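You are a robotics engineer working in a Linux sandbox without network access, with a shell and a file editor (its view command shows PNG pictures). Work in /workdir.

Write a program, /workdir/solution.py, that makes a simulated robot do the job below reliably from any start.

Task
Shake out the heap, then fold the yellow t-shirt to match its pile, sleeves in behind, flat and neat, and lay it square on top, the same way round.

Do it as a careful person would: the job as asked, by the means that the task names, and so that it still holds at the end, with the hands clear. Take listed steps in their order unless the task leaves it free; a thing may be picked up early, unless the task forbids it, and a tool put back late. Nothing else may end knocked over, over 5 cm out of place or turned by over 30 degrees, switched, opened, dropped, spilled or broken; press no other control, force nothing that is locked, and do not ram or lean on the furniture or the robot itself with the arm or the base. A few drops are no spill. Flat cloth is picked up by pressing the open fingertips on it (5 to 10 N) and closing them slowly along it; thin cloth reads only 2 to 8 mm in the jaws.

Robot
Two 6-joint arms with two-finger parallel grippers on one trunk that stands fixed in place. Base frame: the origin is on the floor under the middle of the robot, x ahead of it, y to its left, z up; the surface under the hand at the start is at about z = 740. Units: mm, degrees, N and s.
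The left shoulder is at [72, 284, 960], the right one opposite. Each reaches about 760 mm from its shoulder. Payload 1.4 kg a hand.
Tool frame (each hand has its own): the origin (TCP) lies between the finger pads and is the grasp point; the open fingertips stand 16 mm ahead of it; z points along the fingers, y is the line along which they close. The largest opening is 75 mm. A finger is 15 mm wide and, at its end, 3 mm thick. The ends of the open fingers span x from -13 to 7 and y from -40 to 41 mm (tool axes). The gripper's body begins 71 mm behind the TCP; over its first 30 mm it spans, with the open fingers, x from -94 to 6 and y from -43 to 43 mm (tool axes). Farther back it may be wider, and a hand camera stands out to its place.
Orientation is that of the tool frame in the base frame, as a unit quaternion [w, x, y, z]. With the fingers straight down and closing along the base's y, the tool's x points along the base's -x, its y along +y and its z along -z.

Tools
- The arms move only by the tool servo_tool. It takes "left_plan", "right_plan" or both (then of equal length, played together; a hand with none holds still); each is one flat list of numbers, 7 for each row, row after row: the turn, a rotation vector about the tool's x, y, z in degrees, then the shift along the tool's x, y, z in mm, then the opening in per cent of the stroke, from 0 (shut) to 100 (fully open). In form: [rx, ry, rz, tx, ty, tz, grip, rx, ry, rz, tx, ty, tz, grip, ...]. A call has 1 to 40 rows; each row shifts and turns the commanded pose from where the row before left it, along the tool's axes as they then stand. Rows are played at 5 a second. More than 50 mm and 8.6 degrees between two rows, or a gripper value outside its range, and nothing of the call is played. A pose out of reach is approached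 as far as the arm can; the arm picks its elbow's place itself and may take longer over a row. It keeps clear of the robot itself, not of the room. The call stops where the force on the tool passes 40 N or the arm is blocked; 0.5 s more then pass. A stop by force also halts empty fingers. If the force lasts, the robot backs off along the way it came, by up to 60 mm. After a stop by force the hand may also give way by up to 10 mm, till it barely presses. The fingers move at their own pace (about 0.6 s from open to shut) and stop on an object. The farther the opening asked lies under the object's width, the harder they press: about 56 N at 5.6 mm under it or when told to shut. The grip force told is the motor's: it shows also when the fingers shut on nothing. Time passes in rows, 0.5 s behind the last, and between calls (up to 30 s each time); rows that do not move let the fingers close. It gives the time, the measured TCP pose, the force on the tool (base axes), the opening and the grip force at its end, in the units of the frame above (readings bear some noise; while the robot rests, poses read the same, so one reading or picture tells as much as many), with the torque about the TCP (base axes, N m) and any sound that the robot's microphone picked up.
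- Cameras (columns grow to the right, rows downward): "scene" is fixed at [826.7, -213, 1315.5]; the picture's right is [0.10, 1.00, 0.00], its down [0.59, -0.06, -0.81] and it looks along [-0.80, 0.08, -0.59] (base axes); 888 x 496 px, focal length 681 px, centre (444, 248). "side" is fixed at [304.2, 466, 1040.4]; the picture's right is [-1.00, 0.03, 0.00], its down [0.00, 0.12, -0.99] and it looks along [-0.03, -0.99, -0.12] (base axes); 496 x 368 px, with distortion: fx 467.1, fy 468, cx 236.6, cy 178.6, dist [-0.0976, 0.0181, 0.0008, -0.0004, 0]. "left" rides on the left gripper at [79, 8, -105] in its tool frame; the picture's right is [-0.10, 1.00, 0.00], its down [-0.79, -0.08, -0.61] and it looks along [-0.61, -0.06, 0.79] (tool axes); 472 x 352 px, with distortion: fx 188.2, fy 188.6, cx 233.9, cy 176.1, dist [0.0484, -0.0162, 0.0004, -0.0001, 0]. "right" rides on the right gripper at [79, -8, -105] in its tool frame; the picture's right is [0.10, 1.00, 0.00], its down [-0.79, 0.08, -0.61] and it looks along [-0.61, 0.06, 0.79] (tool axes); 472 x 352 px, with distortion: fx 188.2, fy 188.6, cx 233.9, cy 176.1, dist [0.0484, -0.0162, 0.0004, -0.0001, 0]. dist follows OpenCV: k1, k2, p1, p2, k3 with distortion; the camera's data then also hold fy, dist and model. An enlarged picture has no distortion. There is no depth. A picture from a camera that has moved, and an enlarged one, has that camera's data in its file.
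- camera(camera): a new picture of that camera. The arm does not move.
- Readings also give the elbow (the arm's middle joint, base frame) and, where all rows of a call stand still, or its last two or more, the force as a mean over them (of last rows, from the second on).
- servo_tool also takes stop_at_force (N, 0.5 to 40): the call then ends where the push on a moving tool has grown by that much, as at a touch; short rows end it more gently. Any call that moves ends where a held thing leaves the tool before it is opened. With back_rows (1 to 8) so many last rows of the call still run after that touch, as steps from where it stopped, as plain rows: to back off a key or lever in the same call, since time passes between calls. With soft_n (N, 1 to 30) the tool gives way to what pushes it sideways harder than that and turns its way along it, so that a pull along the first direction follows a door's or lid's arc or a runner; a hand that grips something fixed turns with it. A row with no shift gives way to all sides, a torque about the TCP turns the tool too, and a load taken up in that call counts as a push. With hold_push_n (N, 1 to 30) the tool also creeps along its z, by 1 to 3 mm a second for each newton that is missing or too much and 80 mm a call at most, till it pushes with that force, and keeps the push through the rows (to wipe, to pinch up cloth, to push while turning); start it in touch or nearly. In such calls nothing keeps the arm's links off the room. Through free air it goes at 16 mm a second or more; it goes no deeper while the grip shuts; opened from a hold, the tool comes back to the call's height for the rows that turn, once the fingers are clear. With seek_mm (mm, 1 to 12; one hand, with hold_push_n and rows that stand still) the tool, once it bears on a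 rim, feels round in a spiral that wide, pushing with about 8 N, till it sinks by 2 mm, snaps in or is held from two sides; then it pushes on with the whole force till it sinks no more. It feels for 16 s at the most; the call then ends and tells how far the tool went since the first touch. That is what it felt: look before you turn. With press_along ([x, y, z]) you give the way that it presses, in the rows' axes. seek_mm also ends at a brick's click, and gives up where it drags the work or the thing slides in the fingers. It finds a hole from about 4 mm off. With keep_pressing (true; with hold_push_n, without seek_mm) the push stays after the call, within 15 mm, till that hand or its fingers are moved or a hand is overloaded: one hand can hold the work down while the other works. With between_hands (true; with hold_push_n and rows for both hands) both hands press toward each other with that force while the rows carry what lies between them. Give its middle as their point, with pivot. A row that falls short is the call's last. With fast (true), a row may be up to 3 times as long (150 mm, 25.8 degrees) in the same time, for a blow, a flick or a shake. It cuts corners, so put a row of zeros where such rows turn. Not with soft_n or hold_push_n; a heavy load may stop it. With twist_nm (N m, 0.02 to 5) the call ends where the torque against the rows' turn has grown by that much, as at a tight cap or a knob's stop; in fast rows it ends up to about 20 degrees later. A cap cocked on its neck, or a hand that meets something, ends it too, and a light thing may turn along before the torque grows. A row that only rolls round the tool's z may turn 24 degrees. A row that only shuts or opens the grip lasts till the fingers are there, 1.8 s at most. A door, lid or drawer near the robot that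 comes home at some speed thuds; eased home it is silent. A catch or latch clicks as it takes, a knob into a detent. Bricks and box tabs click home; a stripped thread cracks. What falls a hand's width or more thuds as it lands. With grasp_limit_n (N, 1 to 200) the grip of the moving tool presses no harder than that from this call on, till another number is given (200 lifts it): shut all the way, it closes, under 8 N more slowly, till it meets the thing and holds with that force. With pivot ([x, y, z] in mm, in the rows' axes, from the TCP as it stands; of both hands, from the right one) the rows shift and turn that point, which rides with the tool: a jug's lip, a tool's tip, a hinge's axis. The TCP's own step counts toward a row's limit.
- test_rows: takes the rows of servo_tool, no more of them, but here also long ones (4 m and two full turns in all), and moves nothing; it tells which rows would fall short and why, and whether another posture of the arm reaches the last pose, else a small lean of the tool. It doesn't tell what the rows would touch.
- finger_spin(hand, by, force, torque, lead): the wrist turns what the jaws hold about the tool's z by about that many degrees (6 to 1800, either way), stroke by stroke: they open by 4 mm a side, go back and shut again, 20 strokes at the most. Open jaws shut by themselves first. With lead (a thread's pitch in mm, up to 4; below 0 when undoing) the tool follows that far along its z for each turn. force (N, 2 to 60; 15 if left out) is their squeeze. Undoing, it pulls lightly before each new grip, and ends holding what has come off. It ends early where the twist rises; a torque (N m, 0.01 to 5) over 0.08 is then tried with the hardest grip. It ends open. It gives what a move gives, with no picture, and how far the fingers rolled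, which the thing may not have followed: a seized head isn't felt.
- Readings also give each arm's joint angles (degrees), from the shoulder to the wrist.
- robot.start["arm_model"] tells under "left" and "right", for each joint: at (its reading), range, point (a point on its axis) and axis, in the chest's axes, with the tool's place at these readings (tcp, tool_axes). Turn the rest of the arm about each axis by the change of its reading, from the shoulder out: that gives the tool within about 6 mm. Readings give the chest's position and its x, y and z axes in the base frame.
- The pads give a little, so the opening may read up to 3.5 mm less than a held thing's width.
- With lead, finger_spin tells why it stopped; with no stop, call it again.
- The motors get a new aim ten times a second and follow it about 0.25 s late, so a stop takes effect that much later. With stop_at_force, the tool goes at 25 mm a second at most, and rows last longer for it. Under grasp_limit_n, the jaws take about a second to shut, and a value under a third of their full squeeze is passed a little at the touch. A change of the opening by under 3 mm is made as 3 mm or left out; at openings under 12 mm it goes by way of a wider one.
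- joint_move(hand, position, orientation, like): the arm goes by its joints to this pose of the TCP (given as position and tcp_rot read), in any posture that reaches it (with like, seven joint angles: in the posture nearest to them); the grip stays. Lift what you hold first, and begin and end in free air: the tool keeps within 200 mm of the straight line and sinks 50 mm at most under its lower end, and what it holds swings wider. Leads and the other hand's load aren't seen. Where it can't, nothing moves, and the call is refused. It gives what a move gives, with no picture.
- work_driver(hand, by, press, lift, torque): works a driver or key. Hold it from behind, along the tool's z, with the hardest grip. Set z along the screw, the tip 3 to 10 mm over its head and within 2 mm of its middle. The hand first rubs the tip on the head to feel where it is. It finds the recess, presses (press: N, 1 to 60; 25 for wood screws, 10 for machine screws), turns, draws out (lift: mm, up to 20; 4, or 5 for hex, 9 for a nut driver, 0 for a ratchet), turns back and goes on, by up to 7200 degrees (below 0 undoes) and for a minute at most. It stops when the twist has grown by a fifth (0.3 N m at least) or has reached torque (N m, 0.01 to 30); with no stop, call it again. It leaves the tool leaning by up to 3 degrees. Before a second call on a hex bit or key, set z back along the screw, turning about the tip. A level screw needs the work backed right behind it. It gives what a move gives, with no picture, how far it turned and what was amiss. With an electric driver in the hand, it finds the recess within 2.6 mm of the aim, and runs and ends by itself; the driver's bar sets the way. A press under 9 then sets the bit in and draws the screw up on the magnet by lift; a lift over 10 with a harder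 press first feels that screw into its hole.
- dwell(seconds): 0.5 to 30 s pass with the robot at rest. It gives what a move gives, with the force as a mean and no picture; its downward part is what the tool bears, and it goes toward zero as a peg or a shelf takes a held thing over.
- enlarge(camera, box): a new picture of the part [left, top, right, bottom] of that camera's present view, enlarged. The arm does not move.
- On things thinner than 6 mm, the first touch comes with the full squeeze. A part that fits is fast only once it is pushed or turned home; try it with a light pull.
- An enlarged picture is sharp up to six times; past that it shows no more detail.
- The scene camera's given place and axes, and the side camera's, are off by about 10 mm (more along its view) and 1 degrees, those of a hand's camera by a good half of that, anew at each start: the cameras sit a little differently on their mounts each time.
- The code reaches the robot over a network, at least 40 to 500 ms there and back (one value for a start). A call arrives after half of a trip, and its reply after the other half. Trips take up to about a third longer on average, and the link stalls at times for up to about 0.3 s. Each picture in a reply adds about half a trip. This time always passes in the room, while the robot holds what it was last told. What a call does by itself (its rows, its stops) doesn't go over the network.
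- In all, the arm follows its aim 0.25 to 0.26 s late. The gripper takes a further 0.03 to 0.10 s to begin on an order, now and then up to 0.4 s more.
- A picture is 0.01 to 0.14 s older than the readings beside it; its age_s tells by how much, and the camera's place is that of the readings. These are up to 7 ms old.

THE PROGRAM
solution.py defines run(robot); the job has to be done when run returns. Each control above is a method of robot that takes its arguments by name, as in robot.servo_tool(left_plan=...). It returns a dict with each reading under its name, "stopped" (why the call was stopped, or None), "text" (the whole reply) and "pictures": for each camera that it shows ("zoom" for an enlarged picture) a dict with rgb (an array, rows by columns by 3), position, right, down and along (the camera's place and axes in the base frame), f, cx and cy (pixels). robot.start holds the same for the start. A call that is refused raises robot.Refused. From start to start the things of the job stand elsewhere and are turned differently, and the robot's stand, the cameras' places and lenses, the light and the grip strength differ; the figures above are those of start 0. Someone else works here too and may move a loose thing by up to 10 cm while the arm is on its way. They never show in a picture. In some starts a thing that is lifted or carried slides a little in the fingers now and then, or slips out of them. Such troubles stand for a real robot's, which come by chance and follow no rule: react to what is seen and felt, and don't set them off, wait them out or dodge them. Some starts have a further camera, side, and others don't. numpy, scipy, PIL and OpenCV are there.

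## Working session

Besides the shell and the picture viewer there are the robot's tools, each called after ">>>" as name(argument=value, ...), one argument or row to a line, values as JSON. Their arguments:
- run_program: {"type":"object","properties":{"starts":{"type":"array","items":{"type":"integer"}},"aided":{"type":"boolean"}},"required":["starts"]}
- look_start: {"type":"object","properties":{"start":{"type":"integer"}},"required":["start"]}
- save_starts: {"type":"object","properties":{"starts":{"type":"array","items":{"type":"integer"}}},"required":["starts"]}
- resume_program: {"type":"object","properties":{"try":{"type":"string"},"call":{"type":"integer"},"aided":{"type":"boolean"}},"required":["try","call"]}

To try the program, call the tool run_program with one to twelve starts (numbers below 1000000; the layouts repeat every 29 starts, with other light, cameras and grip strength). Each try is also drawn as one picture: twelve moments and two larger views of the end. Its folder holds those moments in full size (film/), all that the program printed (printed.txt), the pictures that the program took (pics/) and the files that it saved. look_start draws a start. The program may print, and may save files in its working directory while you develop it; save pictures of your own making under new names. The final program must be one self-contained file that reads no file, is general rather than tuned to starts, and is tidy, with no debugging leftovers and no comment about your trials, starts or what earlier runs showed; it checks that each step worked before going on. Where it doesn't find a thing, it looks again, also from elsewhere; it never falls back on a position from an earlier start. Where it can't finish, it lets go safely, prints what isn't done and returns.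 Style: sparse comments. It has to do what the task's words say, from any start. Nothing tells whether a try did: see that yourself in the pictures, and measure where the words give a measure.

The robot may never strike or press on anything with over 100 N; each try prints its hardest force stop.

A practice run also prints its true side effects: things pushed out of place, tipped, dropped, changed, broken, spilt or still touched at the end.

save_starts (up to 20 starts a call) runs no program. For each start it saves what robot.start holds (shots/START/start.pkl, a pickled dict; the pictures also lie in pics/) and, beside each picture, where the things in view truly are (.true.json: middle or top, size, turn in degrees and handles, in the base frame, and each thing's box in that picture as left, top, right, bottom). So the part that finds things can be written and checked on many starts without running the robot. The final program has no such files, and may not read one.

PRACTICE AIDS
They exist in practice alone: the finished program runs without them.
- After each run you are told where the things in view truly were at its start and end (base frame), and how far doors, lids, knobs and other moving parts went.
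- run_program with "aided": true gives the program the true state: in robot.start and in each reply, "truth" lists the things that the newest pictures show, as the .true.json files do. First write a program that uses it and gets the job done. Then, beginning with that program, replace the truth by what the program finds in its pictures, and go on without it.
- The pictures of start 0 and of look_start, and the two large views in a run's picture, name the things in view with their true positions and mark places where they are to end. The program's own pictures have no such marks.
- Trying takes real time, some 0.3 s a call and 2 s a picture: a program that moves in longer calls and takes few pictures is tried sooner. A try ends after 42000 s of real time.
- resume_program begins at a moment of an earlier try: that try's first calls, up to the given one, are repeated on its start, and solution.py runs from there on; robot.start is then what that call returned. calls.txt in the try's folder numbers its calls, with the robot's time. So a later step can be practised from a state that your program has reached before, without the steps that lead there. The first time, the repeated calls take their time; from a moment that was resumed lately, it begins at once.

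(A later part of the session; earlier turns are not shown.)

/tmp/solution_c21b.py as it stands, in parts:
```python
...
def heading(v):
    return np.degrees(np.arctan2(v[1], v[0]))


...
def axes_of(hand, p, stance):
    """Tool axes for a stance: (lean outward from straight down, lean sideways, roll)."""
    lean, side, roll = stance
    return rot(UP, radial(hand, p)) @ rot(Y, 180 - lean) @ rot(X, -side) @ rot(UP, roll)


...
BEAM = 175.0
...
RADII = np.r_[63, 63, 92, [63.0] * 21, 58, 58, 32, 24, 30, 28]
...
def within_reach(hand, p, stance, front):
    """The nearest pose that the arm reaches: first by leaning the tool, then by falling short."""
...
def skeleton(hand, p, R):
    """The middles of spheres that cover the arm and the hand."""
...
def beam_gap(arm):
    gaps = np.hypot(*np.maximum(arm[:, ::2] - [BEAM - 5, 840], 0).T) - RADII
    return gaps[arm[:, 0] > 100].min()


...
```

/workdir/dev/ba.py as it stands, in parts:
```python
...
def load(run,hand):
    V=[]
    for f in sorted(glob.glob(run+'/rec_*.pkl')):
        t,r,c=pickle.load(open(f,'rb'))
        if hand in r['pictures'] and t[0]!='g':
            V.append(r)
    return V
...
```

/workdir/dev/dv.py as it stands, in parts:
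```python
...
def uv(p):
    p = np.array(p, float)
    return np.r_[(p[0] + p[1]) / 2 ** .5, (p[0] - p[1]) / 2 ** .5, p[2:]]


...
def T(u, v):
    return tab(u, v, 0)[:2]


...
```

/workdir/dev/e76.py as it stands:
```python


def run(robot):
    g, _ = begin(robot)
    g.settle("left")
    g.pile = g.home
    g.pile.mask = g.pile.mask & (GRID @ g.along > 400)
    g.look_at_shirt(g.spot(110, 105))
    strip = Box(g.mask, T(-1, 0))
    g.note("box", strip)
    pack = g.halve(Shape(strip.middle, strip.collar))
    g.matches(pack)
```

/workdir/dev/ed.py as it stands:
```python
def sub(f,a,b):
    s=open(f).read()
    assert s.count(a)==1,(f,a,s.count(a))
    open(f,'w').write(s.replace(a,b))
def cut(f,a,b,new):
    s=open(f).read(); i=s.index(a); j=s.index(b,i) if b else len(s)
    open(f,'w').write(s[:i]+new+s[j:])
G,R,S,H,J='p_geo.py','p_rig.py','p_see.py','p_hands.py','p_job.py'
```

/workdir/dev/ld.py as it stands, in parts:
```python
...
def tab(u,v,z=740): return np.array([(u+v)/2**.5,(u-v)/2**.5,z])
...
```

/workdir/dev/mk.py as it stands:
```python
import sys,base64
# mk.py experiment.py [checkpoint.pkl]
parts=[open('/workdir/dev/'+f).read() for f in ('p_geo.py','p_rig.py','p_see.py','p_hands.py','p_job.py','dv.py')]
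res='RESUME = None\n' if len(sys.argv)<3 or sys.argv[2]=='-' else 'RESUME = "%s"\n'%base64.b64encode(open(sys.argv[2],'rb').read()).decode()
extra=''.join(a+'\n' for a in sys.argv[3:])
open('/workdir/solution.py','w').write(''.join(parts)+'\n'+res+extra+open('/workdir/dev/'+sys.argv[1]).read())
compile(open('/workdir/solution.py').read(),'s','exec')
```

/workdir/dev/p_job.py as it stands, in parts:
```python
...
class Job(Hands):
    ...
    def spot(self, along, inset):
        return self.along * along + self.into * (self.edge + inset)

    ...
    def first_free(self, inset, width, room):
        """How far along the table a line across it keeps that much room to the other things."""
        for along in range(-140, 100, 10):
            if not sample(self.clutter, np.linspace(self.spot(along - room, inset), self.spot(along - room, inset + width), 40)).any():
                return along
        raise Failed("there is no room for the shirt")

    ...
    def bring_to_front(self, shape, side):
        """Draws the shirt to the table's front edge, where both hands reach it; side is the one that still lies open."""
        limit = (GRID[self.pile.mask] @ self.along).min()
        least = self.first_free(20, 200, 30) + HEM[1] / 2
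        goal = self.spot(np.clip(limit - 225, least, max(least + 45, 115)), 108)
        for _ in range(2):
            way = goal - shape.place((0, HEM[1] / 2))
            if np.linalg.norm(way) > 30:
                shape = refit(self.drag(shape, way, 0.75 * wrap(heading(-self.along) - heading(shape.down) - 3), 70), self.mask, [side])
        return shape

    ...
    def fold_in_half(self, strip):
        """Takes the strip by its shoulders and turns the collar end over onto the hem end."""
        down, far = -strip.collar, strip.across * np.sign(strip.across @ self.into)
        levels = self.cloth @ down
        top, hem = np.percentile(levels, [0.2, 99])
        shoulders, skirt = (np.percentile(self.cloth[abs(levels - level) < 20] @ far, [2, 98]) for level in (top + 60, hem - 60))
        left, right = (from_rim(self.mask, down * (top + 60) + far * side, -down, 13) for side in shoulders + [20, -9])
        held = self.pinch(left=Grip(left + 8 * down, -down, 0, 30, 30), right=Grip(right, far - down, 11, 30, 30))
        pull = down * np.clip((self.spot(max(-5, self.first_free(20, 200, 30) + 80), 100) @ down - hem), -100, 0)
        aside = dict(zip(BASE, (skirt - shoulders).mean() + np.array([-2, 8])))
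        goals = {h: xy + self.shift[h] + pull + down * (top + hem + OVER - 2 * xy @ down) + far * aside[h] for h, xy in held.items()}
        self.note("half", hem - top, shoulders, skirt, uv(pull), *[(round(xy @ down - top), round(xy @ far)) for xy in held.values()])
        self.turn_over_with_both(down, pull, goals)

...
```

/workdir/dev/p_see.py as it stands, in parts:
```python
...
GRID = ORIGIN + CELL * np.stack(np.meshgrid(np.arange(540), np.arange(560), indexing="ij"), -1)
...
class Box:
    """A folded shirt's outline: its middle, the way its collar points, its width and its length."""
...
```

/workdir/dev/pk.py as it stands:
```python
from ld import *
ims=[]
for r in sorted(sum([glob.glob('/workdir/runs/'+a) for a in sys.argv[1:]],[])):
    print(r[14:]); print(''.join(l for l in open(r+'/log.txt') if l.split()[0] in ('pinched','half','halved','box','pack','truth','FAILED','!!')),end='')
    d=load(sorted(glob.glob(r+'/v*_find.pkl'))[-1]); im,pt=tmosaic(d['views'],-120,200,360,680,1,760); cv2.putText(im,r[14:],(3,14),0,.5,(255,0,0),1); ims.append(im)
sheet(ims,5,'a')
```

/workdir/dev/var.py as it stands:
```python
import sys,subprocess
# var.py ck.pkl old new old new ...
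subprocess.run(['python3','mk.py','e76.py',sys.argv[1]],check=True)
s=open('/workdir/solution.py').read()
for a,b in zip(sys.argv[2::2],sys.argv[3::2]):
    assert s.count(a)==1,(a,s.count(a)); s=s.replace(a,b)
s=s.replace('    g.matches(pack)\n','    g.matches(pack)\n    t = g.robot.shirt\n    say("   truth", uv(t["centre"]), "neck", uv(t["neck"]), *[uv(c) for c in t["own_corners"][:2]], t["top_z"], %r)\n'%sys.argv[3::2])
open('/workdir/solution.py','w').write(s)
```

View /workdir/v/a.jpg

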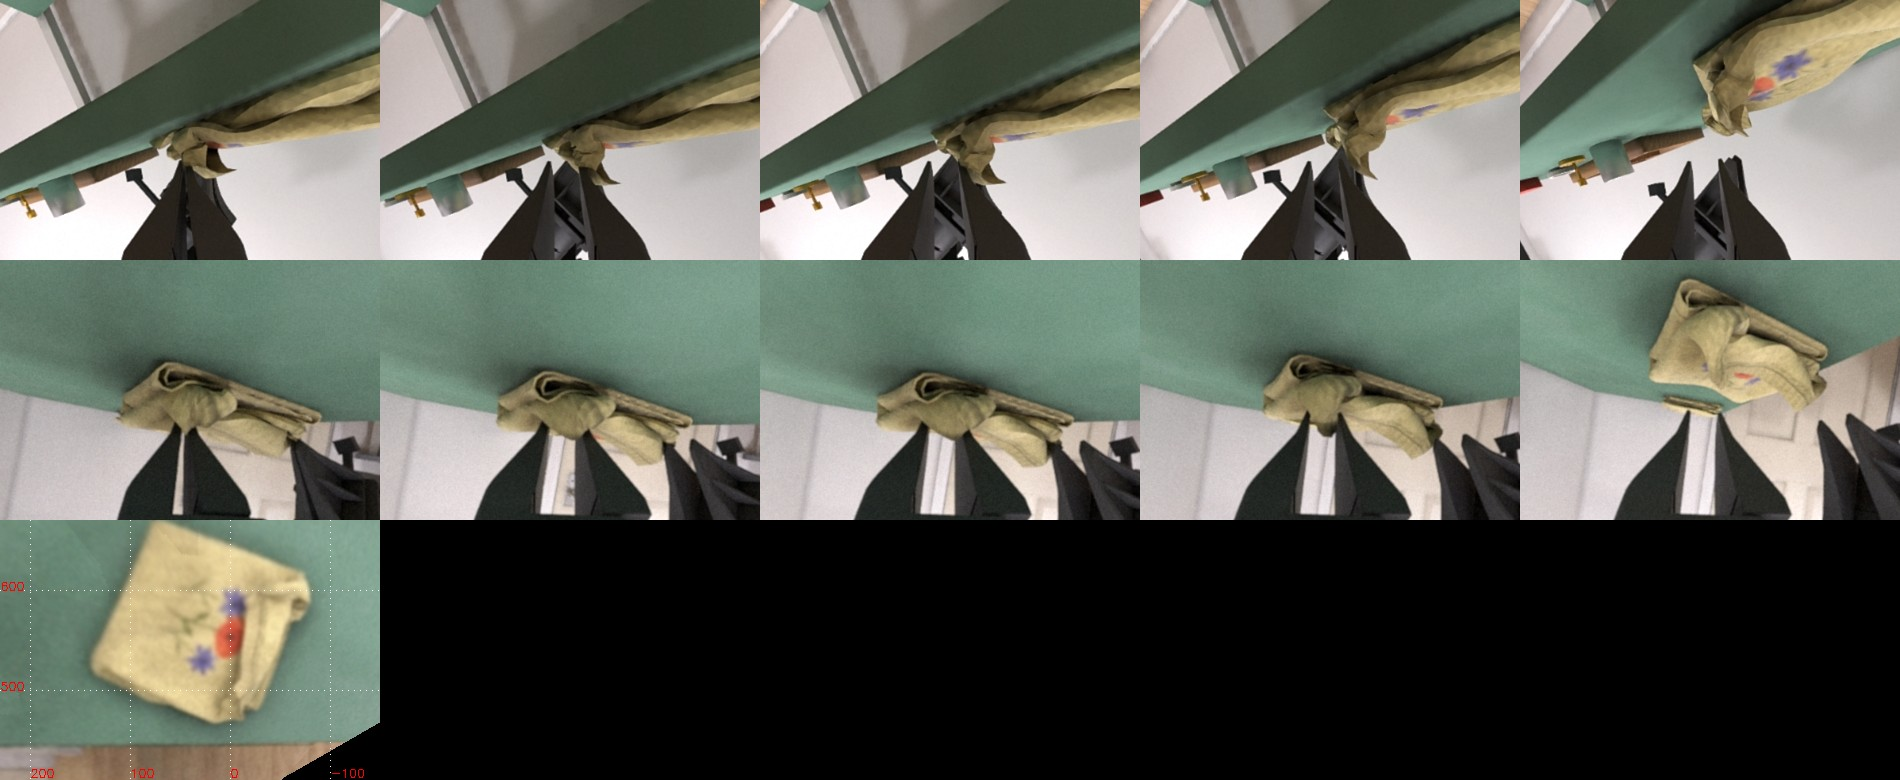

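```bash
cd /workdir/dev; cat > ff.py <<'EOF'
from off import *
import zlib
for f in ('/tmp/c150.pkl','/tmp/c164.pkl','/tmp/c132.pkl'):
    c=pickle.loads(zlib.decompress(open(f,'rb').read())); g=object.__new__(Job); g.__dict__.update(c['rig'])
    P=GRID[g.clutter]; m=(P@g.into>g.edge+10)&(P@g.into<g.edge+210); m2=(P@g.into>g.edge+10)&(P@g.into<g.edge+300)
    print(f,g.edge,g.first_free(20,200,30),(P[m]@g.along).max(),(P[m2]@g.along).max())
S=pickle.load(open('/tmp/hs.pkl','rb'))
for s,m,*_ in sorted(S,key=lambda s:s[0]%29):
    b=Box(m,T(1,0)); print(s,s%29,uv(b.middle).round(),round(45-heading(b.collar)),b.size.round(),end=' | ')
EOF
python3 ff.py; python3 pk.py '09[5678]_*' | cut -c1-150
```

```text
/tmp/c150.pkl 446.7002102768199 -140 -227.34220123221263 -227.34220123221263
/tmp/c164.pkl 404.95042508719 -140 -273.836089720193 -272.8955607911931
/tmp/c132.pkl 400.6334334968948 -140 -184.6402830084607 -184.6402830084607
116 0 [101. 443.] -1 [183. 386.] | 145 0 [103. 452.] 0 [188. 384.] | 145 0 [102. 456.] 0 [173. 385.] | 117 1 [144. 457.] -4 [183. 384.] | 146 1 [150. 460.] -2 [160. 386.] | 118 2 [104. 499.] 0 [167. 383.] | 147 2 [114. 500.] -2 [155. 386.] | 119 3 [102. 462.] -2 [174. 387.] | 148 3 [108. 474.] -5 [177. 376.] | 120 4 [113. 461.] -4 [176. 382.] | 149 4 [108. 461.] 0 [158. 380.] | 121 5 [110. 539.] -2 [157. 380.] | 150 5 [111. 546.] 1 [156. 381.] | 150 5 [104. 545.] 0 [157. 383.] | 179 5 [110. 558.] -2 [171. 379.] | 122 6 [ 88. 484.] 0 [191. 380.] | 151 6 [ 92. 487.] 2 [177. 386.] | 123 7 [108. 462.] -4 [172. 388.] | 123 7 [109. 460.] -1 [177. 386.] | 152 7 [111. 448.] -3 [162. 388.] | 124 8 [135. 468.] -1 [158. 374.] | 153 8 [136. 462.] 0 [150. 379.] | 125 9 [102. 474.] 0 [173. 382.] | 154 9 [109. 467.] 1 [175. 384.] | 126 10 [109. 509.] -1 [177. 388.]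 | 155 10 [110. 508.] -1 [164. 381.] | 127 11 [115. 449.] -3 [179. 384.] | 156 11 [104. 445.] -4 [181. 383.] | 128 12 [101. 440.] -2 [172. 385.] | 157 12 [103. 434.] 2 [170. 381.] | 100 13 [105. 453.] -1 [166. 385.] | 129 13 [109. 451.] -1 [171. 384.] | 158 13 [104. 446.] -4 [183. 385.] | 101 14 [112. 446.] -5 [176. 384.] | 101 14 [119. 458.] -2 [176. 383.] | 159 14 [114. 444.] 0 [164. 381.] | 102 15 [ 97. 455.] 6 [180. 388.] | 102 15 [ 90. 449.] 0 [168. 389.] | 103 16 [ 79. 502.] 2 [174. 380.] | 132 16 [ 79. 503.] 0 [167. 379.] | 161 16 [ 76. 497.] -1 [186. 381.] | 104 17 [103. 450.] -3 [186. 380.] | 105 18 [108. 449.] -1 [183. 378.] | 106 19 [ 49. 517.] 2 [168. 381.] | 135 19 [ 78. 510.] -4 [166. 385.] | 164 19 [ 75. 522.] -2 [167. 385.] | 107 20 [109. 460.] 0 [160. 382.] | 136 20 [107. 461.] -4 [182. 381.] | 165 20 [112. 461.] -4 [171. 380.] | 108 21 [100. 505.] 0 [166. 374.] | 137 21 [ 86. 517.] -1 [170. 382.] | 166 21 [ 97. 507.] -1 [160. 380.] | 109 22 [105. 438.] 2 [168. 385.] | 138 22 [123. 448.] -4 [171. 382.] | 110 23 [105. 451.] 1 [169. 377.] | 111 24 [104. 477.] -1 [165. 388.] | 140 24 [107. 466.] -4 [157. 387.] | 112 25 [105. 475.] -5 [175. 383.] | 141 25 [115. 476.] -5 [172. 385.] | 113 26 [110. 496.] -1 [180. 386.] | 142 26 [103. 503.] -1 [164. 386.] | 114 27 [104. 488.] 0 [175. 386.] | 143 27 [114. 496.] -2 [186. 380.] | 115 28 [136. 445.] 3 [162. 380.] | 144 28 [132. 451.] 3 [174. 386.] | 095_start150
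    box [109. 547.] theta 182 [157. 385.] fill 0.99
pinched  #202 t=253.2 l uv [276. 501. 761.] err [2. 1. 4.] F [-0. -4.  0.] open 0.0 st [ 44. -13.  14.]
pinched  #202 t=253.2 r uv [290. 614. 755.] err [-5. -1. -0.] F [-2. -1. -1.] open 2.9 st [24. -3.  8.]
pinched  #207 t=259.0 l uv [278. 510. 763.] err [2. 1. 6.] F [-0. -1.  1.] open 1.9 st [ 47. -13.  14.]
    half 383.75 [470. 620.] [469. 619.] [79.  2.] (32, 490) (15, 601)
halved   #216 t=266.9 l uv [ 15. 493. 770.] err [-1.  2. 10.] F [ 2. -2.  2.] open 1.9 st [64.  8. 13.]
halved   #216 t=266.9 r uv [  4. 611. 764.] err [ 4. -3.  4.] F [0. 0. 2.] open 2.9 st [40. 24.  0.]
    box [ 67. 549.] theta 195 [169. 182.] fill 0.95
    pack 0.95 [-7. -9.] 41 [-17.   9.]
096_start150
    box [109. 548.] theta 182 [156. 386.] fill 0.99
pinched  #202 t=253.1 l uv [276. 500. 758.] err [ 3. -0.  1.] F [-0. -5.  0.] open 0.0 st [ 44. -13.  14.]
pinched  #202 t=253.1 r uv [291. 616. 756.] err [-5. -0.  1.] F [-2. -1. -1.] open 2.6 st [24. -3.  8.]
pinched  #207 t=258.9 l uv [281. 510. 761.] err [2. 1. 4.] F [ 0. -4.  0.] open 1.9 st [ 47. -13.  14.]
    half 383.83 [470. 620.] [469. 619.] [79.  2.] (32, 491) (32, 603)
halved   #209 t=263.9 l uv [ 18. 494. 767.] err [2. 2. 7.] F [ 2. -3.  1.] open 1.9 st [64.  8. 13.]
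halved   #209 t=263.9 r uv [ 20. 617. 764.] err [4. 1. 4.] F [ 0. -0.  2.] open 2.6 st [40. 24.  0.]
    box [ 71. 545.] theta 194 [169. 189.] fill 0.95
    pack 0.95 [-8. -2.] 2 [-6. 18.]
097_start150
    box [110. 547.] theta 181 [156. 386.] fill 0.99
pinched  #202 t=253.2 l uv [271. 497. 763.] err [2. 3. 6.] F [ 0. -1. -0.] open 1.3 st [ 42. -13.  14.]
pinched  #202 t=253.2 r uv [289. 614. 755.] err [-5. -1. -0.] F [-2. -2. -2.] open 2.9 st [24. -3.  8.]
pinched  #207 t=259.0 l uv [274. 503. 764.] err [2. 1. 7.] F [ 0. -4.  0.] open 1.9 st [ 47. -13.  13.]
    half 384.09 [470. 620.] [470. 619.] [79.  2.] (32, 492) (17, 602)
halved   #208 t=264.2 l uv [ 13. 495. 768.] err [-1.  4.  9.] F [ 1. -1.  1.] open 1.9 st [64.  8. 13.]
halved   #208 t=264.2 r uv [  6. 618. 765.] err [4. 3. 5.] F [ 1. -1.  1.] open 2.9 st [40. 24.  0.]
    box [ 65. 544.] theta 193 [174. 185.] fill 0.94
    pack 0.94 [-3. -7.] 155 [-14.  14.]
098_start150
    box [110. 547.] theta 181 [156. 386.] fill 0.99
pinched  #202 t=253.2 l uv [271. 497. 763.] err [2. 3. 6.] F [ 0. -1. -0.] open 1.3 st [ 42. -13.  14.]
pinched  #202 t=253.2 r uv [289. 614. 755.] err [-5. -1. -0.] F [-2. -2. -2.] open 2.9 st [24. -3.  8.]
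pinched  #207 t=259.0 l uv [274. 503. 764.] err [2. 1. 7.] F [ 0. -4.  0.] open 1.9 st [ 47. -13.  13.]
    half 384.09 [470. 620.] [470. 619.] [79.  2.] (32, 492) (17, 602)
halved   #208 t=264.0 l uv [ 13. 495. 768.] err [-0.  4.  8.] F [ 2. -2.  2.] open 1.9 st [64.  8. 13.]
halved   #208 t=264.0 r uv [  5. 614. 763.] err [ 4. -1.  3.] F [ 1. -1.  1.] open 2.9 st [40. 24.  0.]
    box [ 55. 553.] theta 188 [163. 192.] fill 0.92
    pack 0.92 [-13.   1.] 121 [-10.  -0.]
```

View /workdir/v/a.jpg

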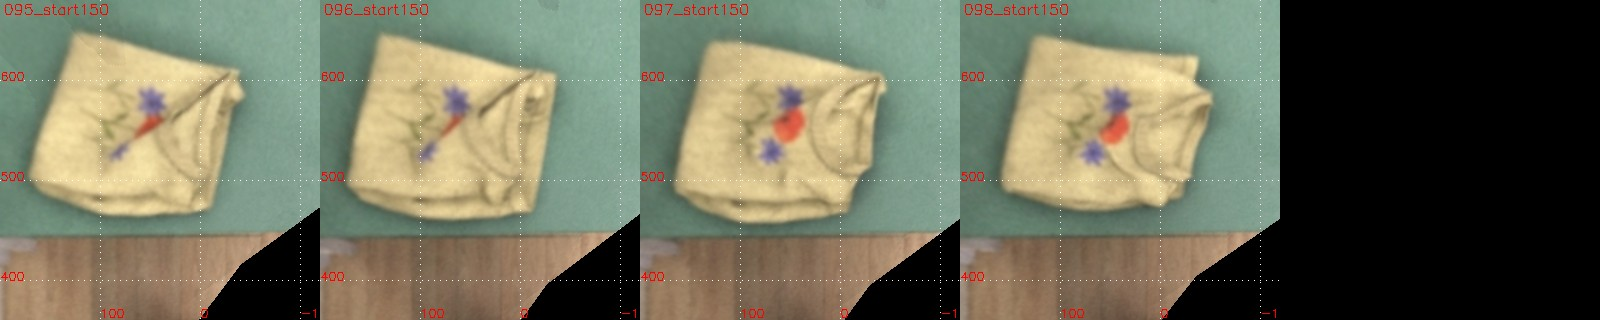

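```bash
cd /workdir/dev; python3 - <<'EOF'
from ed import *
sub(J,'''        goal = self.spot(np.clip(limit - 225, least, max(least + 45, 115)), 108)''','''        most = max(least + 45, 115) - np.interp(self.edge, [380, 450], [0, 50])
        goal = self.spot(np.clip(limit - 225, least, most), 108)''')
sub(J,'- hem), -100, 0)','- hem), -135, 0)'); sub(J,'np.array([-2, 8])','np.array([-3, 4])')
EOF
python3 var.py /tmp/c150.pkl '''    strip = Box(g.mask, T(-1, 0))''' '''    g.slide(T(-40,547),T(-87,547),H(0,1),0,8); g.look_at_shirt(T(60,547)); strip = Box(g.mask, T(-1, 0))'''
```

```text
(no output)
```

>>> resume_program(
  try="094_start150",
  call=188,
  aided=true,
)

```text
start 150: the program ran to its end; ended at 296 s after 47 calls; force stops 0; side effects: none; picture: runs/110_start150/film.png
truly, at the start (base frame, mm): yellow t-shirt middle [434.0, -351.0, 773.0], its own corners (two of the hem, then the upper outer ends) [[509.0, -405.0, 750.0], [469.0, -331.0, 741.0], [424.0, -248.0, 745.0], [402.0, -441.0, 741.0]], the middle of its top edge [346.0, -320.0, 745.0], 21% lying open; steel pot middle [233.0, -573.0, 768.0], turned 135.0 degrees; brass sieve middle [171.0, -614.0, 764.0], turned 135.0 degrees
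truly, at the end (base frame, mm): yellow t-shirt middle [448.0, -381.0, 755.0], its own corners (two of the hem, then the upper outer ends) [[392.0, -433.0, 746.0], [403.0, -384.0, 752.0], [443.0, -438.0, 760.0], [436.0, -338.0, 757.0]], the middle of its top edge [349.0, -412.0, 742.0], 26% lying open; door middle [511.0, 440.0, 999.0], turned to 0.0 degrees (shut 0.0, open 100.0); steel pot middle [233.0, -573.0, 768.0], turned 135.0 degrees; door lever middle [715.0, 236.0, 1021.0], turned to -0.0 degrees (shut 0.0, open 40.0)
truly, parts that move: door turns from 0 (shut) to 100 (open) degrees: 0 at the start, 0 to 0 on the way, 0 at the end; door lever turns from 0 (shut) to 40 (open) degrees: -0 at the start, -0 to -0 on the way, -0 at the end
```

```bash
cd /workdir/dev; python3 var.py /tmp/c164.pkl
```

```text
(no output)
```

>>> resume_program(
  try="099_start164",
  call=223,
  aided=true,
)

```text
start 164: the program ran to its end; ended at 311 s after 28 calls; force stops 0; side effects: none; picture: runs/111_start164/film.png
truly, at the start (base frame, mm): yellow t-shirt middle [365.0, -349.0, 773.0], its own corners (two of the hem, then the upper outer ends) [[290.0, -295.0, 750.0], [330.0, -369.0, 741.0], [375.0, -452.0, 745.0], [397.0, -259.0, 741.0]], the middle of its top edge [453.0, -380.0, 745.0], 21% lying open; steel pot middle [163.0, -573.0, 768.0], turned 135.0 degrees; brass sieve middle [100.0, -614.0, 764.0], turned 135.0 degrees
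truly, at the end (base frame, mm): yellow t-shirt middle [427.0, -324.0, 755.0], its own corners (two of the hem, then the upper outer ends) [[378.0, -379.0, 748.0], [359.0, -345.0, 754.0], [424.0, -355.0, 747.0], [483.0, -336.0, 745.0]], the middle of its top edge [346.0, -368.0, 746.0], 29% lying open; door middle [440.0, 440.0, 999.0], turned to 0.0 degrees (shut 0.0, open 100.0); door lever middle [644.0, 236.0, 1021.0], turned to -0.0 degrees (shut 0.0, open 40.0); steel pot middle [163.0, -573.0, 768.0], turned 135.0 degrees
truly, parts that move: door turns from 0 (shut) to 100 (open) degrees: 0 at the start, 0 to 0 on the way, 0 at the end; door lever turns from 0 (shut) to 40 (open) degrees: -0 at the start, -0 to -0 on the way, -0 at the end
```

```bash
cd /workdir/dev; python3 pk.py '11[01]_*'
```

```text
110_start150
    box [ 67. 555.] theta 183 [156. 386.] fill 0.99
pinched  #216 t=270.8 l uv [235. 511. 761.] err [3. 2. 4.] F [ 0.  0. -0.] open 1.9 st [48. -2.  1.]
pinched  #216 t=270.8 r uv [238. 611. 755.] err [-2. -2. -2.] F [-1. -2. -0.] open 0.0 st [ 10.  22. 108.]
pinched  #221 t=276.6 r uv [231. 614. 756.] err [-4. -4. -1.] F [-2. -1.  0.] open 2.9 st [  9.  20. 108.]
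    half 383.89 [477. 626.] [478. 625.] [121.   6.] (27, 497) (31, 601)
halved   #222 t=282.0 l uv [ 12. 501. 768.] err [1. 4. 8.] F [-1.  1. -0.] open 1.9 st [64.  8. 13.]
halved   #222 t=282.0 r uv [ 12. 601. 765.] err [0. 1. 5.] F [-0. -1.  2.] open 2.6 st [16. 40. 91.]
    box [ 40. 574.] theta 209 [173. 196.] fill 0.94
    pack 0.94 [-10.   5.] 1.31 1.96 [-20.  -1.]
   truth [ 47. 586. 755.] neck [-45. 538. 742.] [-29. 583. 746.] [ 13. 556. 752.] 778.0 ['    g.slide(T(-40,547),T(-87,547),H(0,1),0,8); g.look_at_shirt(T(60,547)); strip = Box(g.mask, T(-1, 0))']
111_start164
    box [ 75. 523.] theta 178 [170. 386.] fill 0.97
pinched  #237 t=292.6 l uv [241. 465. 759.] err [1. 0. 3.] F [ 0. -3.  1.] open 1.6 st [33.  1. -2.]
pinched  #237 t=292.6 r uv [231. 574. 754.] err [-2. -4. -3.] F [-0. -1.  0.] open 2.1 st [  5.  13. 102.]
    half 383.32 [444. 604.] [451. 606.] [112.  -4.] (31, 463) (35, 582)
halved   #238 t=297.8 l uv [ 16. 476. 769.] err [1. 2. 9.] F [-0.  0. -1.] open 1.6 st [56.  8. 13.]
halved   #238 t=297.8 r uv [ 15. 590. 764.] err [2. 0. 4.] F [-1.  0.  1.] open 2.1 st [ 8. 40. 78.]
    box [ 67. 530.] theta 185 [193. 195.] fill 0.94
    pack 0.94 [7. 6.] 1.32 1.44 [ 7. -1.]
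   truth [ 73. 531. 755.] neck [-16. 505. 746.] [ -1. 535. 748.] [ 10. 498. 754.] 786.0 []
```

View /workdir/v/a.jpg

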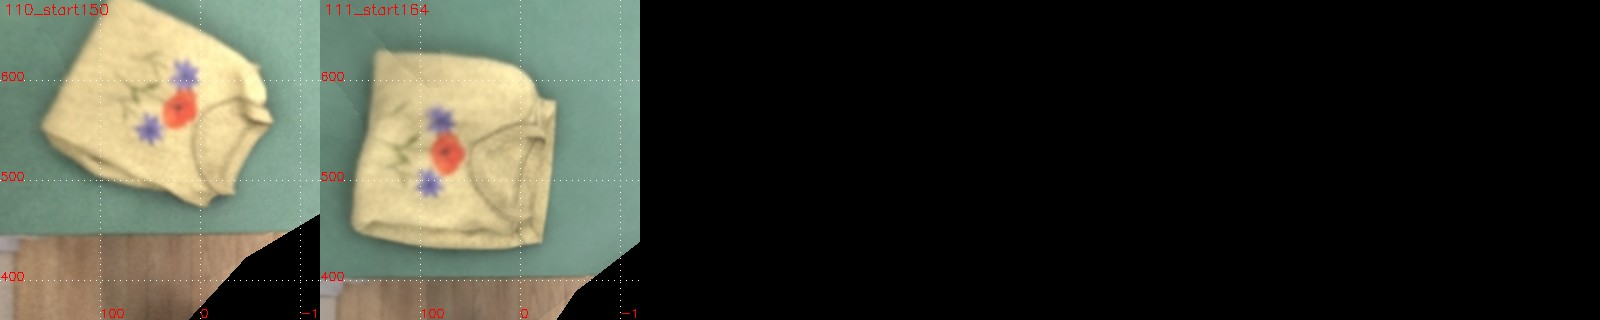

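```bash
cd /workdir/dev; python3 var.py /tmp/c150.pkl '[580, 675], [0, 8]' '[580, 675], [0, 28]'
```

```text
(no output)
```

>>> resume_program(
  try="094_start150",
  call=188,
  aided=true,
)

```text
start 150: the program ran to its end; ended at 272 s after 28 calls; force stops 0; side effects: none; picture: runs/112_start150/film.png
truly, at the start (base frame, mm): yellow t-shirt middle [434.0, -351.0, 773.0], its own corners (two of the hem, then the upper outer ends) [[509.0, -405.0, 750.0], [469.0, -331.0, 741.0], [424.0, -248.0, 745.0], [402.0, -441.0, 741.0]], the middle of its top edge [346.0, -320.0, 745.0], 21% lying open; steel pot middle [233.0, -573.0, 768.0], turned 135.0 degrees; brass sieve middle [171.0, -614.0, 764.0], turned 135.0 degrees
truly, at the end (base frame, mm): yellow t-shirt middle [419.0, -388.0, 754.0], its own corners (two of the hem, then the upper outer ends) [[374.0, -441.0, 747.0], [384.0, -391.0, 753.0], [411.0, -431.0, 754.0], [378.0, -373.0, 749.0]], the middle of its top edge [314.0, -424.0, 742.0], 29% lying open; door middle [511.0, 440.0, 999.0], turned to 0.0 degrees (shut 0.0, open 100.0); steel pot middle [233.0, -573.0, 768.0], turned 135.0 degrees; door lever middle [715.0, 236.0, 1021.0], turned to -0.0 degrees (shut 0.0, open 40.0)
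truly, parts that move: door turns from 0 (shut) to 100 (open) degrees: 0 at the start, 0 to 0 on the way, 0 at the end; door lever turns from 0 (shut) to 40 (open) degrees: -0 at the start, -0 to -0 on the way, -0 at the end
```

```bash
cd /workdir/dev; python3 var.py /tmp/c150.pkl 'Grip(left + 8 * down, -down, 0, 30, 30)' 'Grip(left - 6 * far, -down, 11, 30, 30)' '[580, 675], [0, 8]' '[580, 675], [0, 14]'
```

```text
(no output)
```

>>> resume_program(
  try="094_start150",
  call=188,
  aided=true,
)

```text
start 150: the program ran to its end; ended at 284 s after 38 calls; force stops 0; side effects: none; picture: runs/113_start150/film.png
truly, at the start (base frame, mm): yellow t-shirt middle [434.0, -351.0, 773.0], its own corners (two of the hem, then the upper outer ends) [[509.0, -405.0, 750.0], [469.0, -331.0, 741.0], [424.0, -248.0, 745.0], [402.0, -441.0, 741.0]], the middle of its top edge [346.0, -320.0, 745.0], 21% lying open; steel pot middle [233.0, -573.0, 768.0], turned 135.0 degrees; brass sieve middle [171.0, -614.0, 764.0], turned 135.0 degrees
truly, at the end (base frame, mm): yellow t-shirt middle [411.0, -374.0, 754.0], its own corners (two of the hem, then the upper outer ends) [[373.0, -434.0, 747.0], [374.0, -379.0, 750.0], [403.0, -435.0, 764.0], [465.0, -407.0, 753.0]], the middle of its top edge [318.0, -434.0, 742.0], 29% lying open; door middle [511.0, 440.0, 999.0], turned to 0.0 degrees (shut 0.0, open 100.0); steel pot middle [233.0, -573.0, 768.0], turned 135.0 degrees; door lever middle [715.0, 236.0, 1021.0], turned to -0.0 degrees (shut 0.0, open 40.0)
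truly, parts that move: door turns from 0 (shut) to 100 (open) degrees: 0 at the start, 0 to 0 on the way, 0 at the end; door lever turns from 0 (shut) to 40 (open) degrees: -0 at the start, -0 to -0 on the way, -0 at the end
```

```bash
cd /workdir/dev; python3 pk.py '11[23]_*'
```

```text
112_start150
    box [110. 547.] theta 181 [156. 385.] fill 0.99
pinched  #202 t=253.4 l uv [274. 498. 762.] err [3. 1. 5.] F [-0. -4.  0.] open 1.6 st [44. -3.  3.]
pinched  #202 t=253.4 r uv [290. 595. 762.] err [-1.  1.  3.] F [-1. -2. -2.] open 2.6 st [ 24.  29. -46.]
    half 383.67 [469. 619.] [470. 619.] [79.  2.] (30, 490) (19, 600)
halved   #203 t=258.6 l uv [ 14. 491. 770.] err [ 1.  2. 10.] F [ 1. -2.  1.] open 1.6 st [64.  8. 13.]
halved   #203 t=258.6 r uv [  8. 594. 764.] err [2. 2. 4.] F [1. 1. 2.] open 2.6 st [ 24.  48. -65.]
    box [ 10. 559.] theta 205 [183. 207.] fill 0.93
    pack 0.93 [-1. 15.] 1.26 1.74 [-23.  -4.]
   truth [ 22. 571. 754.] neck [-78. 522. 742.] [-47. 576. 747.] [ -5. 548. 753.] 782.0 ['[580, 675], [0, 28]']
113_start150
    box [110. 547.] theta 181 [156. 385.] fill 0.99
pinched  #202 t=253.2 l uv [287. 483. 761.] err [ 5. -1.  1.] F [-0. -4.  0.] open 0.0 st [41. -9. -1.]
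pinched  #202 t=253.2 r uv [294. 594. 765.] err [-1. -1.  6.] F [-0. -1. -2.] open 2.2 st [ 24.  29. -46.]
pinched  #207 t=259.1 l uv [289. 488. 762.] err [ 5. -1.  3.] F [-0. -4.  1.] open 0.0 st [41. -6.  0.]
pinched  #212 t=265.1 l uv [279. 496. 762.] err [1. 0. 5.] F [ 1. -4.  0.] open 3.5 st [41. -2.  3.]
    half 383.67 [469. 619.] [470. 619.] [79.  2.] (35, 481) (20, 599)
halved   #213 t=270.1 l uv [ 21. 476. 772.] err [ 1.  3. 12.] F [ 1. -3.  2.] open 3.5 st [56. 16.  0.]
halved   #213 t=270.1 r uv [ 14. 592. 767.] err [2. 0. 7.] F [ 0. -1.  2.] open 2.2 st [ 32.  48. -65.]
    box [ 15. 542.] theta 189 [176. 210.] fill 0.93
    pack 0.93 [-8. 19.] 1.29 1.7 [-22.  -0.]
   truth [ 26. 555. 754.] neck [-82. 532. 742.] [-43. 571. 747.] [ -4. 532. 750.] 782.0 ['Grip(left - 6 * far, -down, 11, 30, 30)', '[580, 675], [0, 14]']
```

View /workdir/v/a.jpg

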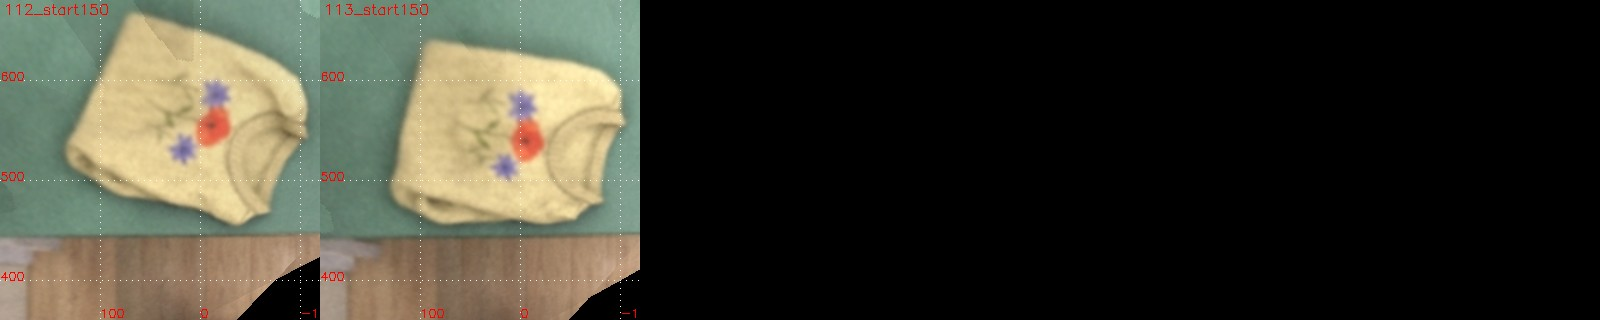

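```bash
cd /workdir/dev; python3 var.py /tmp/c150.pkl 'Grip(left + 8 * down,' 'Grip(left + 14 * down - 5 * far,' '''    strip = Box(g.mask, T(-1, 0))''' '''    g.slide(T(-40,547),T(-87,545),H(0,1),0,8); g.look_at_shirt(T(60,547)); strip = Box(g.mask, T(-1, 0))'''
```

```text
(no output)
```

>>> resume_program(
  try="094_start150",
  call=188,
  aided=true,
)

```text
start 150: the program ran to its end; ended at 289 s after 42 calls; force stops 0; side effects: none; picture: runs/114_start150/film.png
truly, at the start (base frame, mm): yellow t-shirt middle [434.0, -351.0, 773.0], its own corners (two of the hem, then the upper outer ends) [[509.0, -405.0, 750.0], [469.0, -331.0, 741.0], [424.0, -248.0, 745.0], [402.0, -441.0, 741.0]], the middle of its top edge [346.0, -320.0, 745.0], 21% lying open; steel pot middle [233.0, -573.0, 768.0], turned 135.0 degrees; brass sieve middle [171.0, -614.0, 764.0], turned 135.0 degrees
truly, at the end (base frame, mm): yellow t-shirt middle [451.0, -356.0, 755.0], its own corners (two of the hem, then the upper outer ends) [[409.0, -440.0, 746.0], [407.0, -386.0, 755.0], [463.0, -409.0, 761.0], [452.0, -327.0, 745.0]], the middle of its top edge [373.0, -406.0, 747.0], 26% lying open; door middle [511.0, 440.0, 999.0], turned to 0.0 degrees (shut 0.0, open 100.0); steel pot middle [233.0, -573.0, 768.0], turned 135.0 degrees; door lever middle [715.0, 236.0, 1021.0], turned to -0.0 degrees (shut 0.0, open 40.0)
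truly, parts that move: door turns from 0 (shut) to 100 (open) degrees: 0 at the start, 0 to 0 on the way, 0 at the end; door lever turns from 0 (shut) to 40 (open) degrees: -0 at the start, -0 to -0 on the way, -0 at the end
```

```bash
cd /workdir/dev; python3 var.py /tmp/c164.pkl 'Grip(left + 8 * down,' 'Grip(left + 14 * down - 5 * far,'
```

```text
(no output)
```

>>> resume_program(
  try="099_start164",
  call=223,
  aided=true,
)

```text
start 164: the program ran to its end; ended at 315 s after 34 calls; force stops 0; side effects: none; picture: runs/115_start164/film.png
truly, at the start (base frame, mm): yellow t-shirt middle [365.0, -349.0, 773.0], its own corners (two of the hem, then the upper outer ends) [[290.0, -295.0, 750.0], [330.0, -369.0, 741.0], [375.0, -452.0, 745.0], [397.0, -259.0, 741.0]], the middle of its top edge [453.0, -380.0, 745.0], 21% lying open; steel pot middle [163.0, -573.0, 768.0], turned 135.0 degrees; brass sieve middle [100.0, -614.0, 764.0], turned 135.0 degrees
truly, at the end (base frame, mm): yellow t-shirt middle [424.0, -330.0, 755.0], its own corners (two of the hem, then the upper outer ends) [[382.0, -381.0, 749.0], [356.0, -348.0, 751.0], [377.0, -329.0, 745.0], [454.0, -347.0, 745.0]], the middle of its top edge [344.0, -378.0, 747.0], 28% lying open; door middle [440.0, 440.0, 999.0], turned to 0.0 degrees (shut 0.0, open 100.0); door lever middle [644.0, 236.0, 1021.0], turned to -0.0 degrees (shut 0.0, open 40.0); steel pot middle [163.0, -573.0, 768.0], turned 135.0 degrees
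truly, parts that move: door turns from 0 (shut) to 100 (open) degrees: 0 at the start, 0 to 0 on the way, 0 at the end; door lever turns from 0 (shut) to 40 (open) degrees: -0 at the start, -0 to -0 on the way, -0 at the end
```

```bash
cd /workdir/dev; python3 pk.py '11[45]_*'
```

```text
114_start150
    box [ 69. 553.] theta 183 [156. 386.] fill 0.99
pinched  #216 t=270.6 l uv [232. 503. 758.] err [2. 1. 1.] F [ 1. -0. -0.] open 1.9 st [44. -1.  1.]
pinched  #216 t=270.6 r uv [242. 611. 760.] err [-0.  0.  3.] F [-1. -2.  0.] open 1.9 st [ 10.  22. 108.]
    half 384.27 [475. 624.] [476. 624.] [120.   6.] (35, 488) (20, 605)
halved   #217 t=275.8 l uv [ 20. 492. 768.] err [-0.  1.  8.] F [ 1. -2.  1.] open 1.9 st [64.  8. 13.]
halved   #217 t=275.8 r uv [  1. 606. 764.] err [-0.  2.  4.] F [ 0. -0.  2.] open 1.9 st [16. 40. 91.]
    box [ 62. 562.] theta 187 [166. 187.] fill 0.97
    pack 0.97 [-18.  -5.] 1.19 1.7 [-13.   4.]
   truth [ 67. 571. 755.] neck [-23. 551. 747.] [-22. 600. 746.] [ 15. 561. 755.] 779.0 ['Grip(left + 14 * down - 5 * far,', '    g.slide(T(-40,547),T(-87,545),H(0,1),0,8); g.look_at_shirt(T(60,547)); strip = Box(g.mask, T(-1, 0))']
115_start164
    box [ 75. 523.] theta 178 [169. 386.] fill 0.97
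pinched  #237 t=292.4 l uv [235. 460. 755.] err [ 2. -2. -1.] F [ 1. -4.  0.] open 1.8 st [33.  2. -3.]
pinched  #237 t=292.4 r uv [229. 574. 752.] err [-3. -4. -3.] F [-0. -1. -0.] open 2.3 st [  5.   6. 102.]
    half 383.44 [445. 605.] [451. 606.] [112.  -4.] (35, 459) (37, 582)
halved   #238 t=297.5 l uv [ 19. 469. 769.] err [1. 2. 9.] F [ 1. -2.  1.] open 1.8 st [56. 16.  0.]
halved   #238 t=297.5 r uv [ 17. 591. 763.] err [2. 2. 3.] F [0. 0. 1.] open 2.3 st [32. 24. 91.]
   !! call 239 left hand out of reach, approached as far as the arm can: row 4 (row 4: the arm would meet the robot's body; short by 3.0 mm and 3.0 degrees)
   !! call 239 the left forearm leant on something, up to 6 N
   !! call 240 left hand out of reach, approached as far as the arm can: row 1 (row 1: the arm would meet the robot's body; short by 59.0 mm and 22.0 degrees)
    FAILED a pose was out of reach
    box [ 63. 532.] theta 187 [189. 195.] fill 0.95
    pack 0.95 [3. 6.] 0.72 1.18 [1. 7.]
   truth [ 66. 533. 755.] neck [-24. 511. 747.] [  1. 540. 749.] [  6. 498. 751.] 788.0 ['Grip(left + 14 * down - 5 * far,']
```

View /workdir/v/a.jpg

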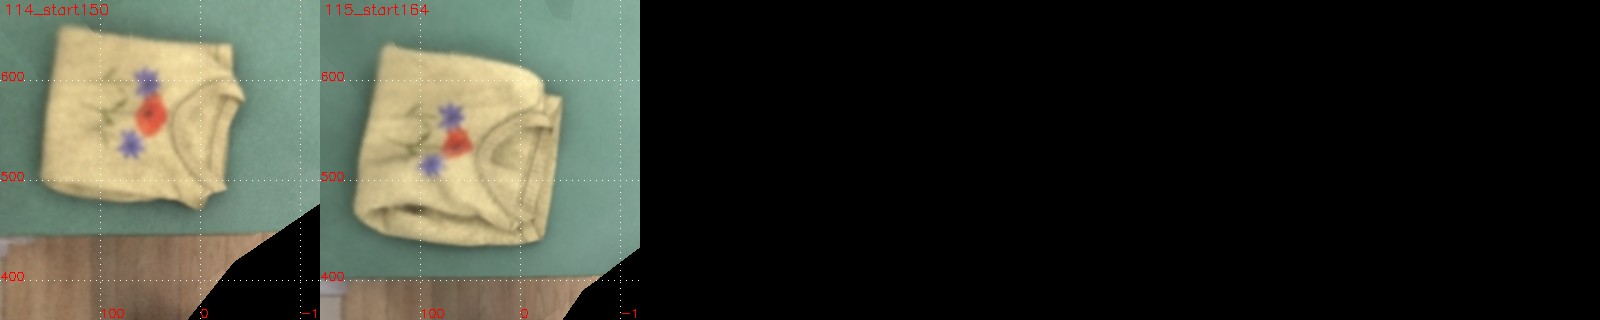

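```bash
cd /workdir/dev; cat > t_bg.py <<'EOF'
from ld import *
for u,v,st in ((19,468,(56,16,0)),(19,468,(56,8,13)),(19,468,(64,8,0)),(19,468,(64,16,0)),(19,468,(72,8,0)),(16,475,(56,8,13)),(1,474,(56,8,0)),(2,476,(56,8,13)),(21,474,(56,16,0)),(1,470,(56,8,0)),(4,478,(64,8,0))):
    out=[]
    for du,z in ((0,20),(40,23),(58,40),(61,90)):
        p,s=within_reach('left',tab(u-du,v,740+z),np.array(st,float),None); arm=skeleton('left',p,axes_of('left',p,s)); 
        gaps=np.hypot(*np.maximum(arm[:, ::2] - [BEAM - 5, 840], 0).T) - RADII; gaps[arm[:,0]<=100]=999
        out.append('%.0f(%d)'%(beam_gap(arm),gaps.argmin()))
    print(u,v,st,out)
EOF
python3 t_bg.py; grep -h "leant\|meet the robot" /workdir/runs/0[6-9]*/log.txt /workdir/runs/1*/log.txt | cut -c1-150 | tail -20; grep -c joint_move /workdir/runs/09[049]_start1*/calls.txt | grep -v ":0"
```

```text
19 468 (56, 16, 0) ['33(23)', '14(23)', '21(23)', '22(28)']
19 468 (56, 8, 13) ['42(23)', '25(23)', '30(23)', '52(28)']
19 468 (64, 8, 0) ['52(23)', '31(23)', '19(23)', '37(28)']
19 468 (64, 16, 0) ['32(23)', '13(23)', '6(23)', '23(28)']
19 468 (72, 8, 0) ['51(23)', '30(23)', '21(23)', '37(23)']
16 475 (56, 8, 13) ['44(23)', '27(23)', '32(23)', '55(28)']
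1 474 (56, 8, 0) ['44(23)', '27(23)', '33(28)', '31(28)']
2 476 (56, 8, 13) ['38(23)', '21(23)', '27(23)', '48(28)']
21 474 (56, 16, 0) ['38(23)', '18(23)', '24(23)', '27(28)']
1 470 (56, 8, 0) ['42(23)', '26(23)', '30(28)', '28(28)']
4 478 (64, 8, 0) ['50(23)', '30(23)', '17(23)', '35(28)']
   !! call 148 the left forearm leant on something, up to 14 N
   !! call 212 left hand out of reach, approached as far as the arm can: row 3 (row 3: the arm would meet the robot's body; short by 25.0 mm and 2.0 d
   !! call 301 left hand out of reach, approached as far as the arm can: row 3 (row 3: the arm would meet the robot's body; short by 8.0 mm and 1.0 de
   !! call 303 left hand out of reach, approached as far as the arm can: row 1 (row 1: the arm would meet the robot's body; short by 25.0 mm and 2.0 d
   !! call 140 the right forearm leant on something, up to 9 N
   !! call 207 the right forearm leant on something, up to 13 N
   !! call 211 the left forearm leant on something, up to 5 N
   !! call 469 the left forearm leant on something, up to 7 N
   !! call 103 left hand out of reach, approached as far as the arm can: row 3 (row 3: the arm would meet the robot's body; short by 4.0 mm and 0.0 de
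   !! call 105 left hand out of reach, approached as far as the arm can: row 1 (row 1: the arm would meet the robot's body; short by 10.0 mm and 1.0 d
   !! call 107 left hand out of reach, approached as far as the arm can: row 1 (row 1: the arm would meet the robot's body; short by 44.0 mm and 6.0 d
   !! call 109 left hand out of reach, approached as far as the arm can: row 1 (row 1: the arm would meet the robot's body; short by 43.0 mm and 0.0 d
   !! call 164 left hand out of reach, approached as far as the arm can: row 3 (row 3: the arm would meet the robot's body; short by 15.0 mm and 1.0 d
   !! call 166 left hand out of reach, approached as far as the arm can: row 1 (row 1: the arm would meet the robot's body; short by 22.0 mm and 5.0 d
   !! call 345 left hand out of reach, approached as far as the arm can: row 2 (row 2: the arm would meet the robot's body; short by 3.0 mm and 0.0 de
   !! call 347 left hand out of reach, approached as far as the arm can: row 1 (row 1: the arm would meet the robot's body; short by 19.0 mm and 3.0 d
   !! call 349 left hand out of reach, approached as far as the arm can: row 1 (row 1: the arm would meet the robot's body; short by 30.0 mm and 7.0 d
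   !! call 239 left hand out of reach, approached as far as the arm can: row 4 (row 4: the arm would meet the robot's body; short by 3.0 mm and 3.0 de
   !! call 239 the left forearm leant on something, up to 6 N
   !! call 240 left hand out of reach, approached as far as the arm can: row 1 (row 1: the arm would meet the robot's body; short by 59.0 mm and 22.0 
/workdir/runs/090_start123/calls.txt:1
/workdir/runs/090_start138/calls.txt:2
/workdir/runs/094_start142/calls.txt:2
/workdir/runs/094_start144/calls.txt:2
/workdir/runs/099_start156/calls.txt:1
/workdir/runs/099_start158/calls.txt:1
```

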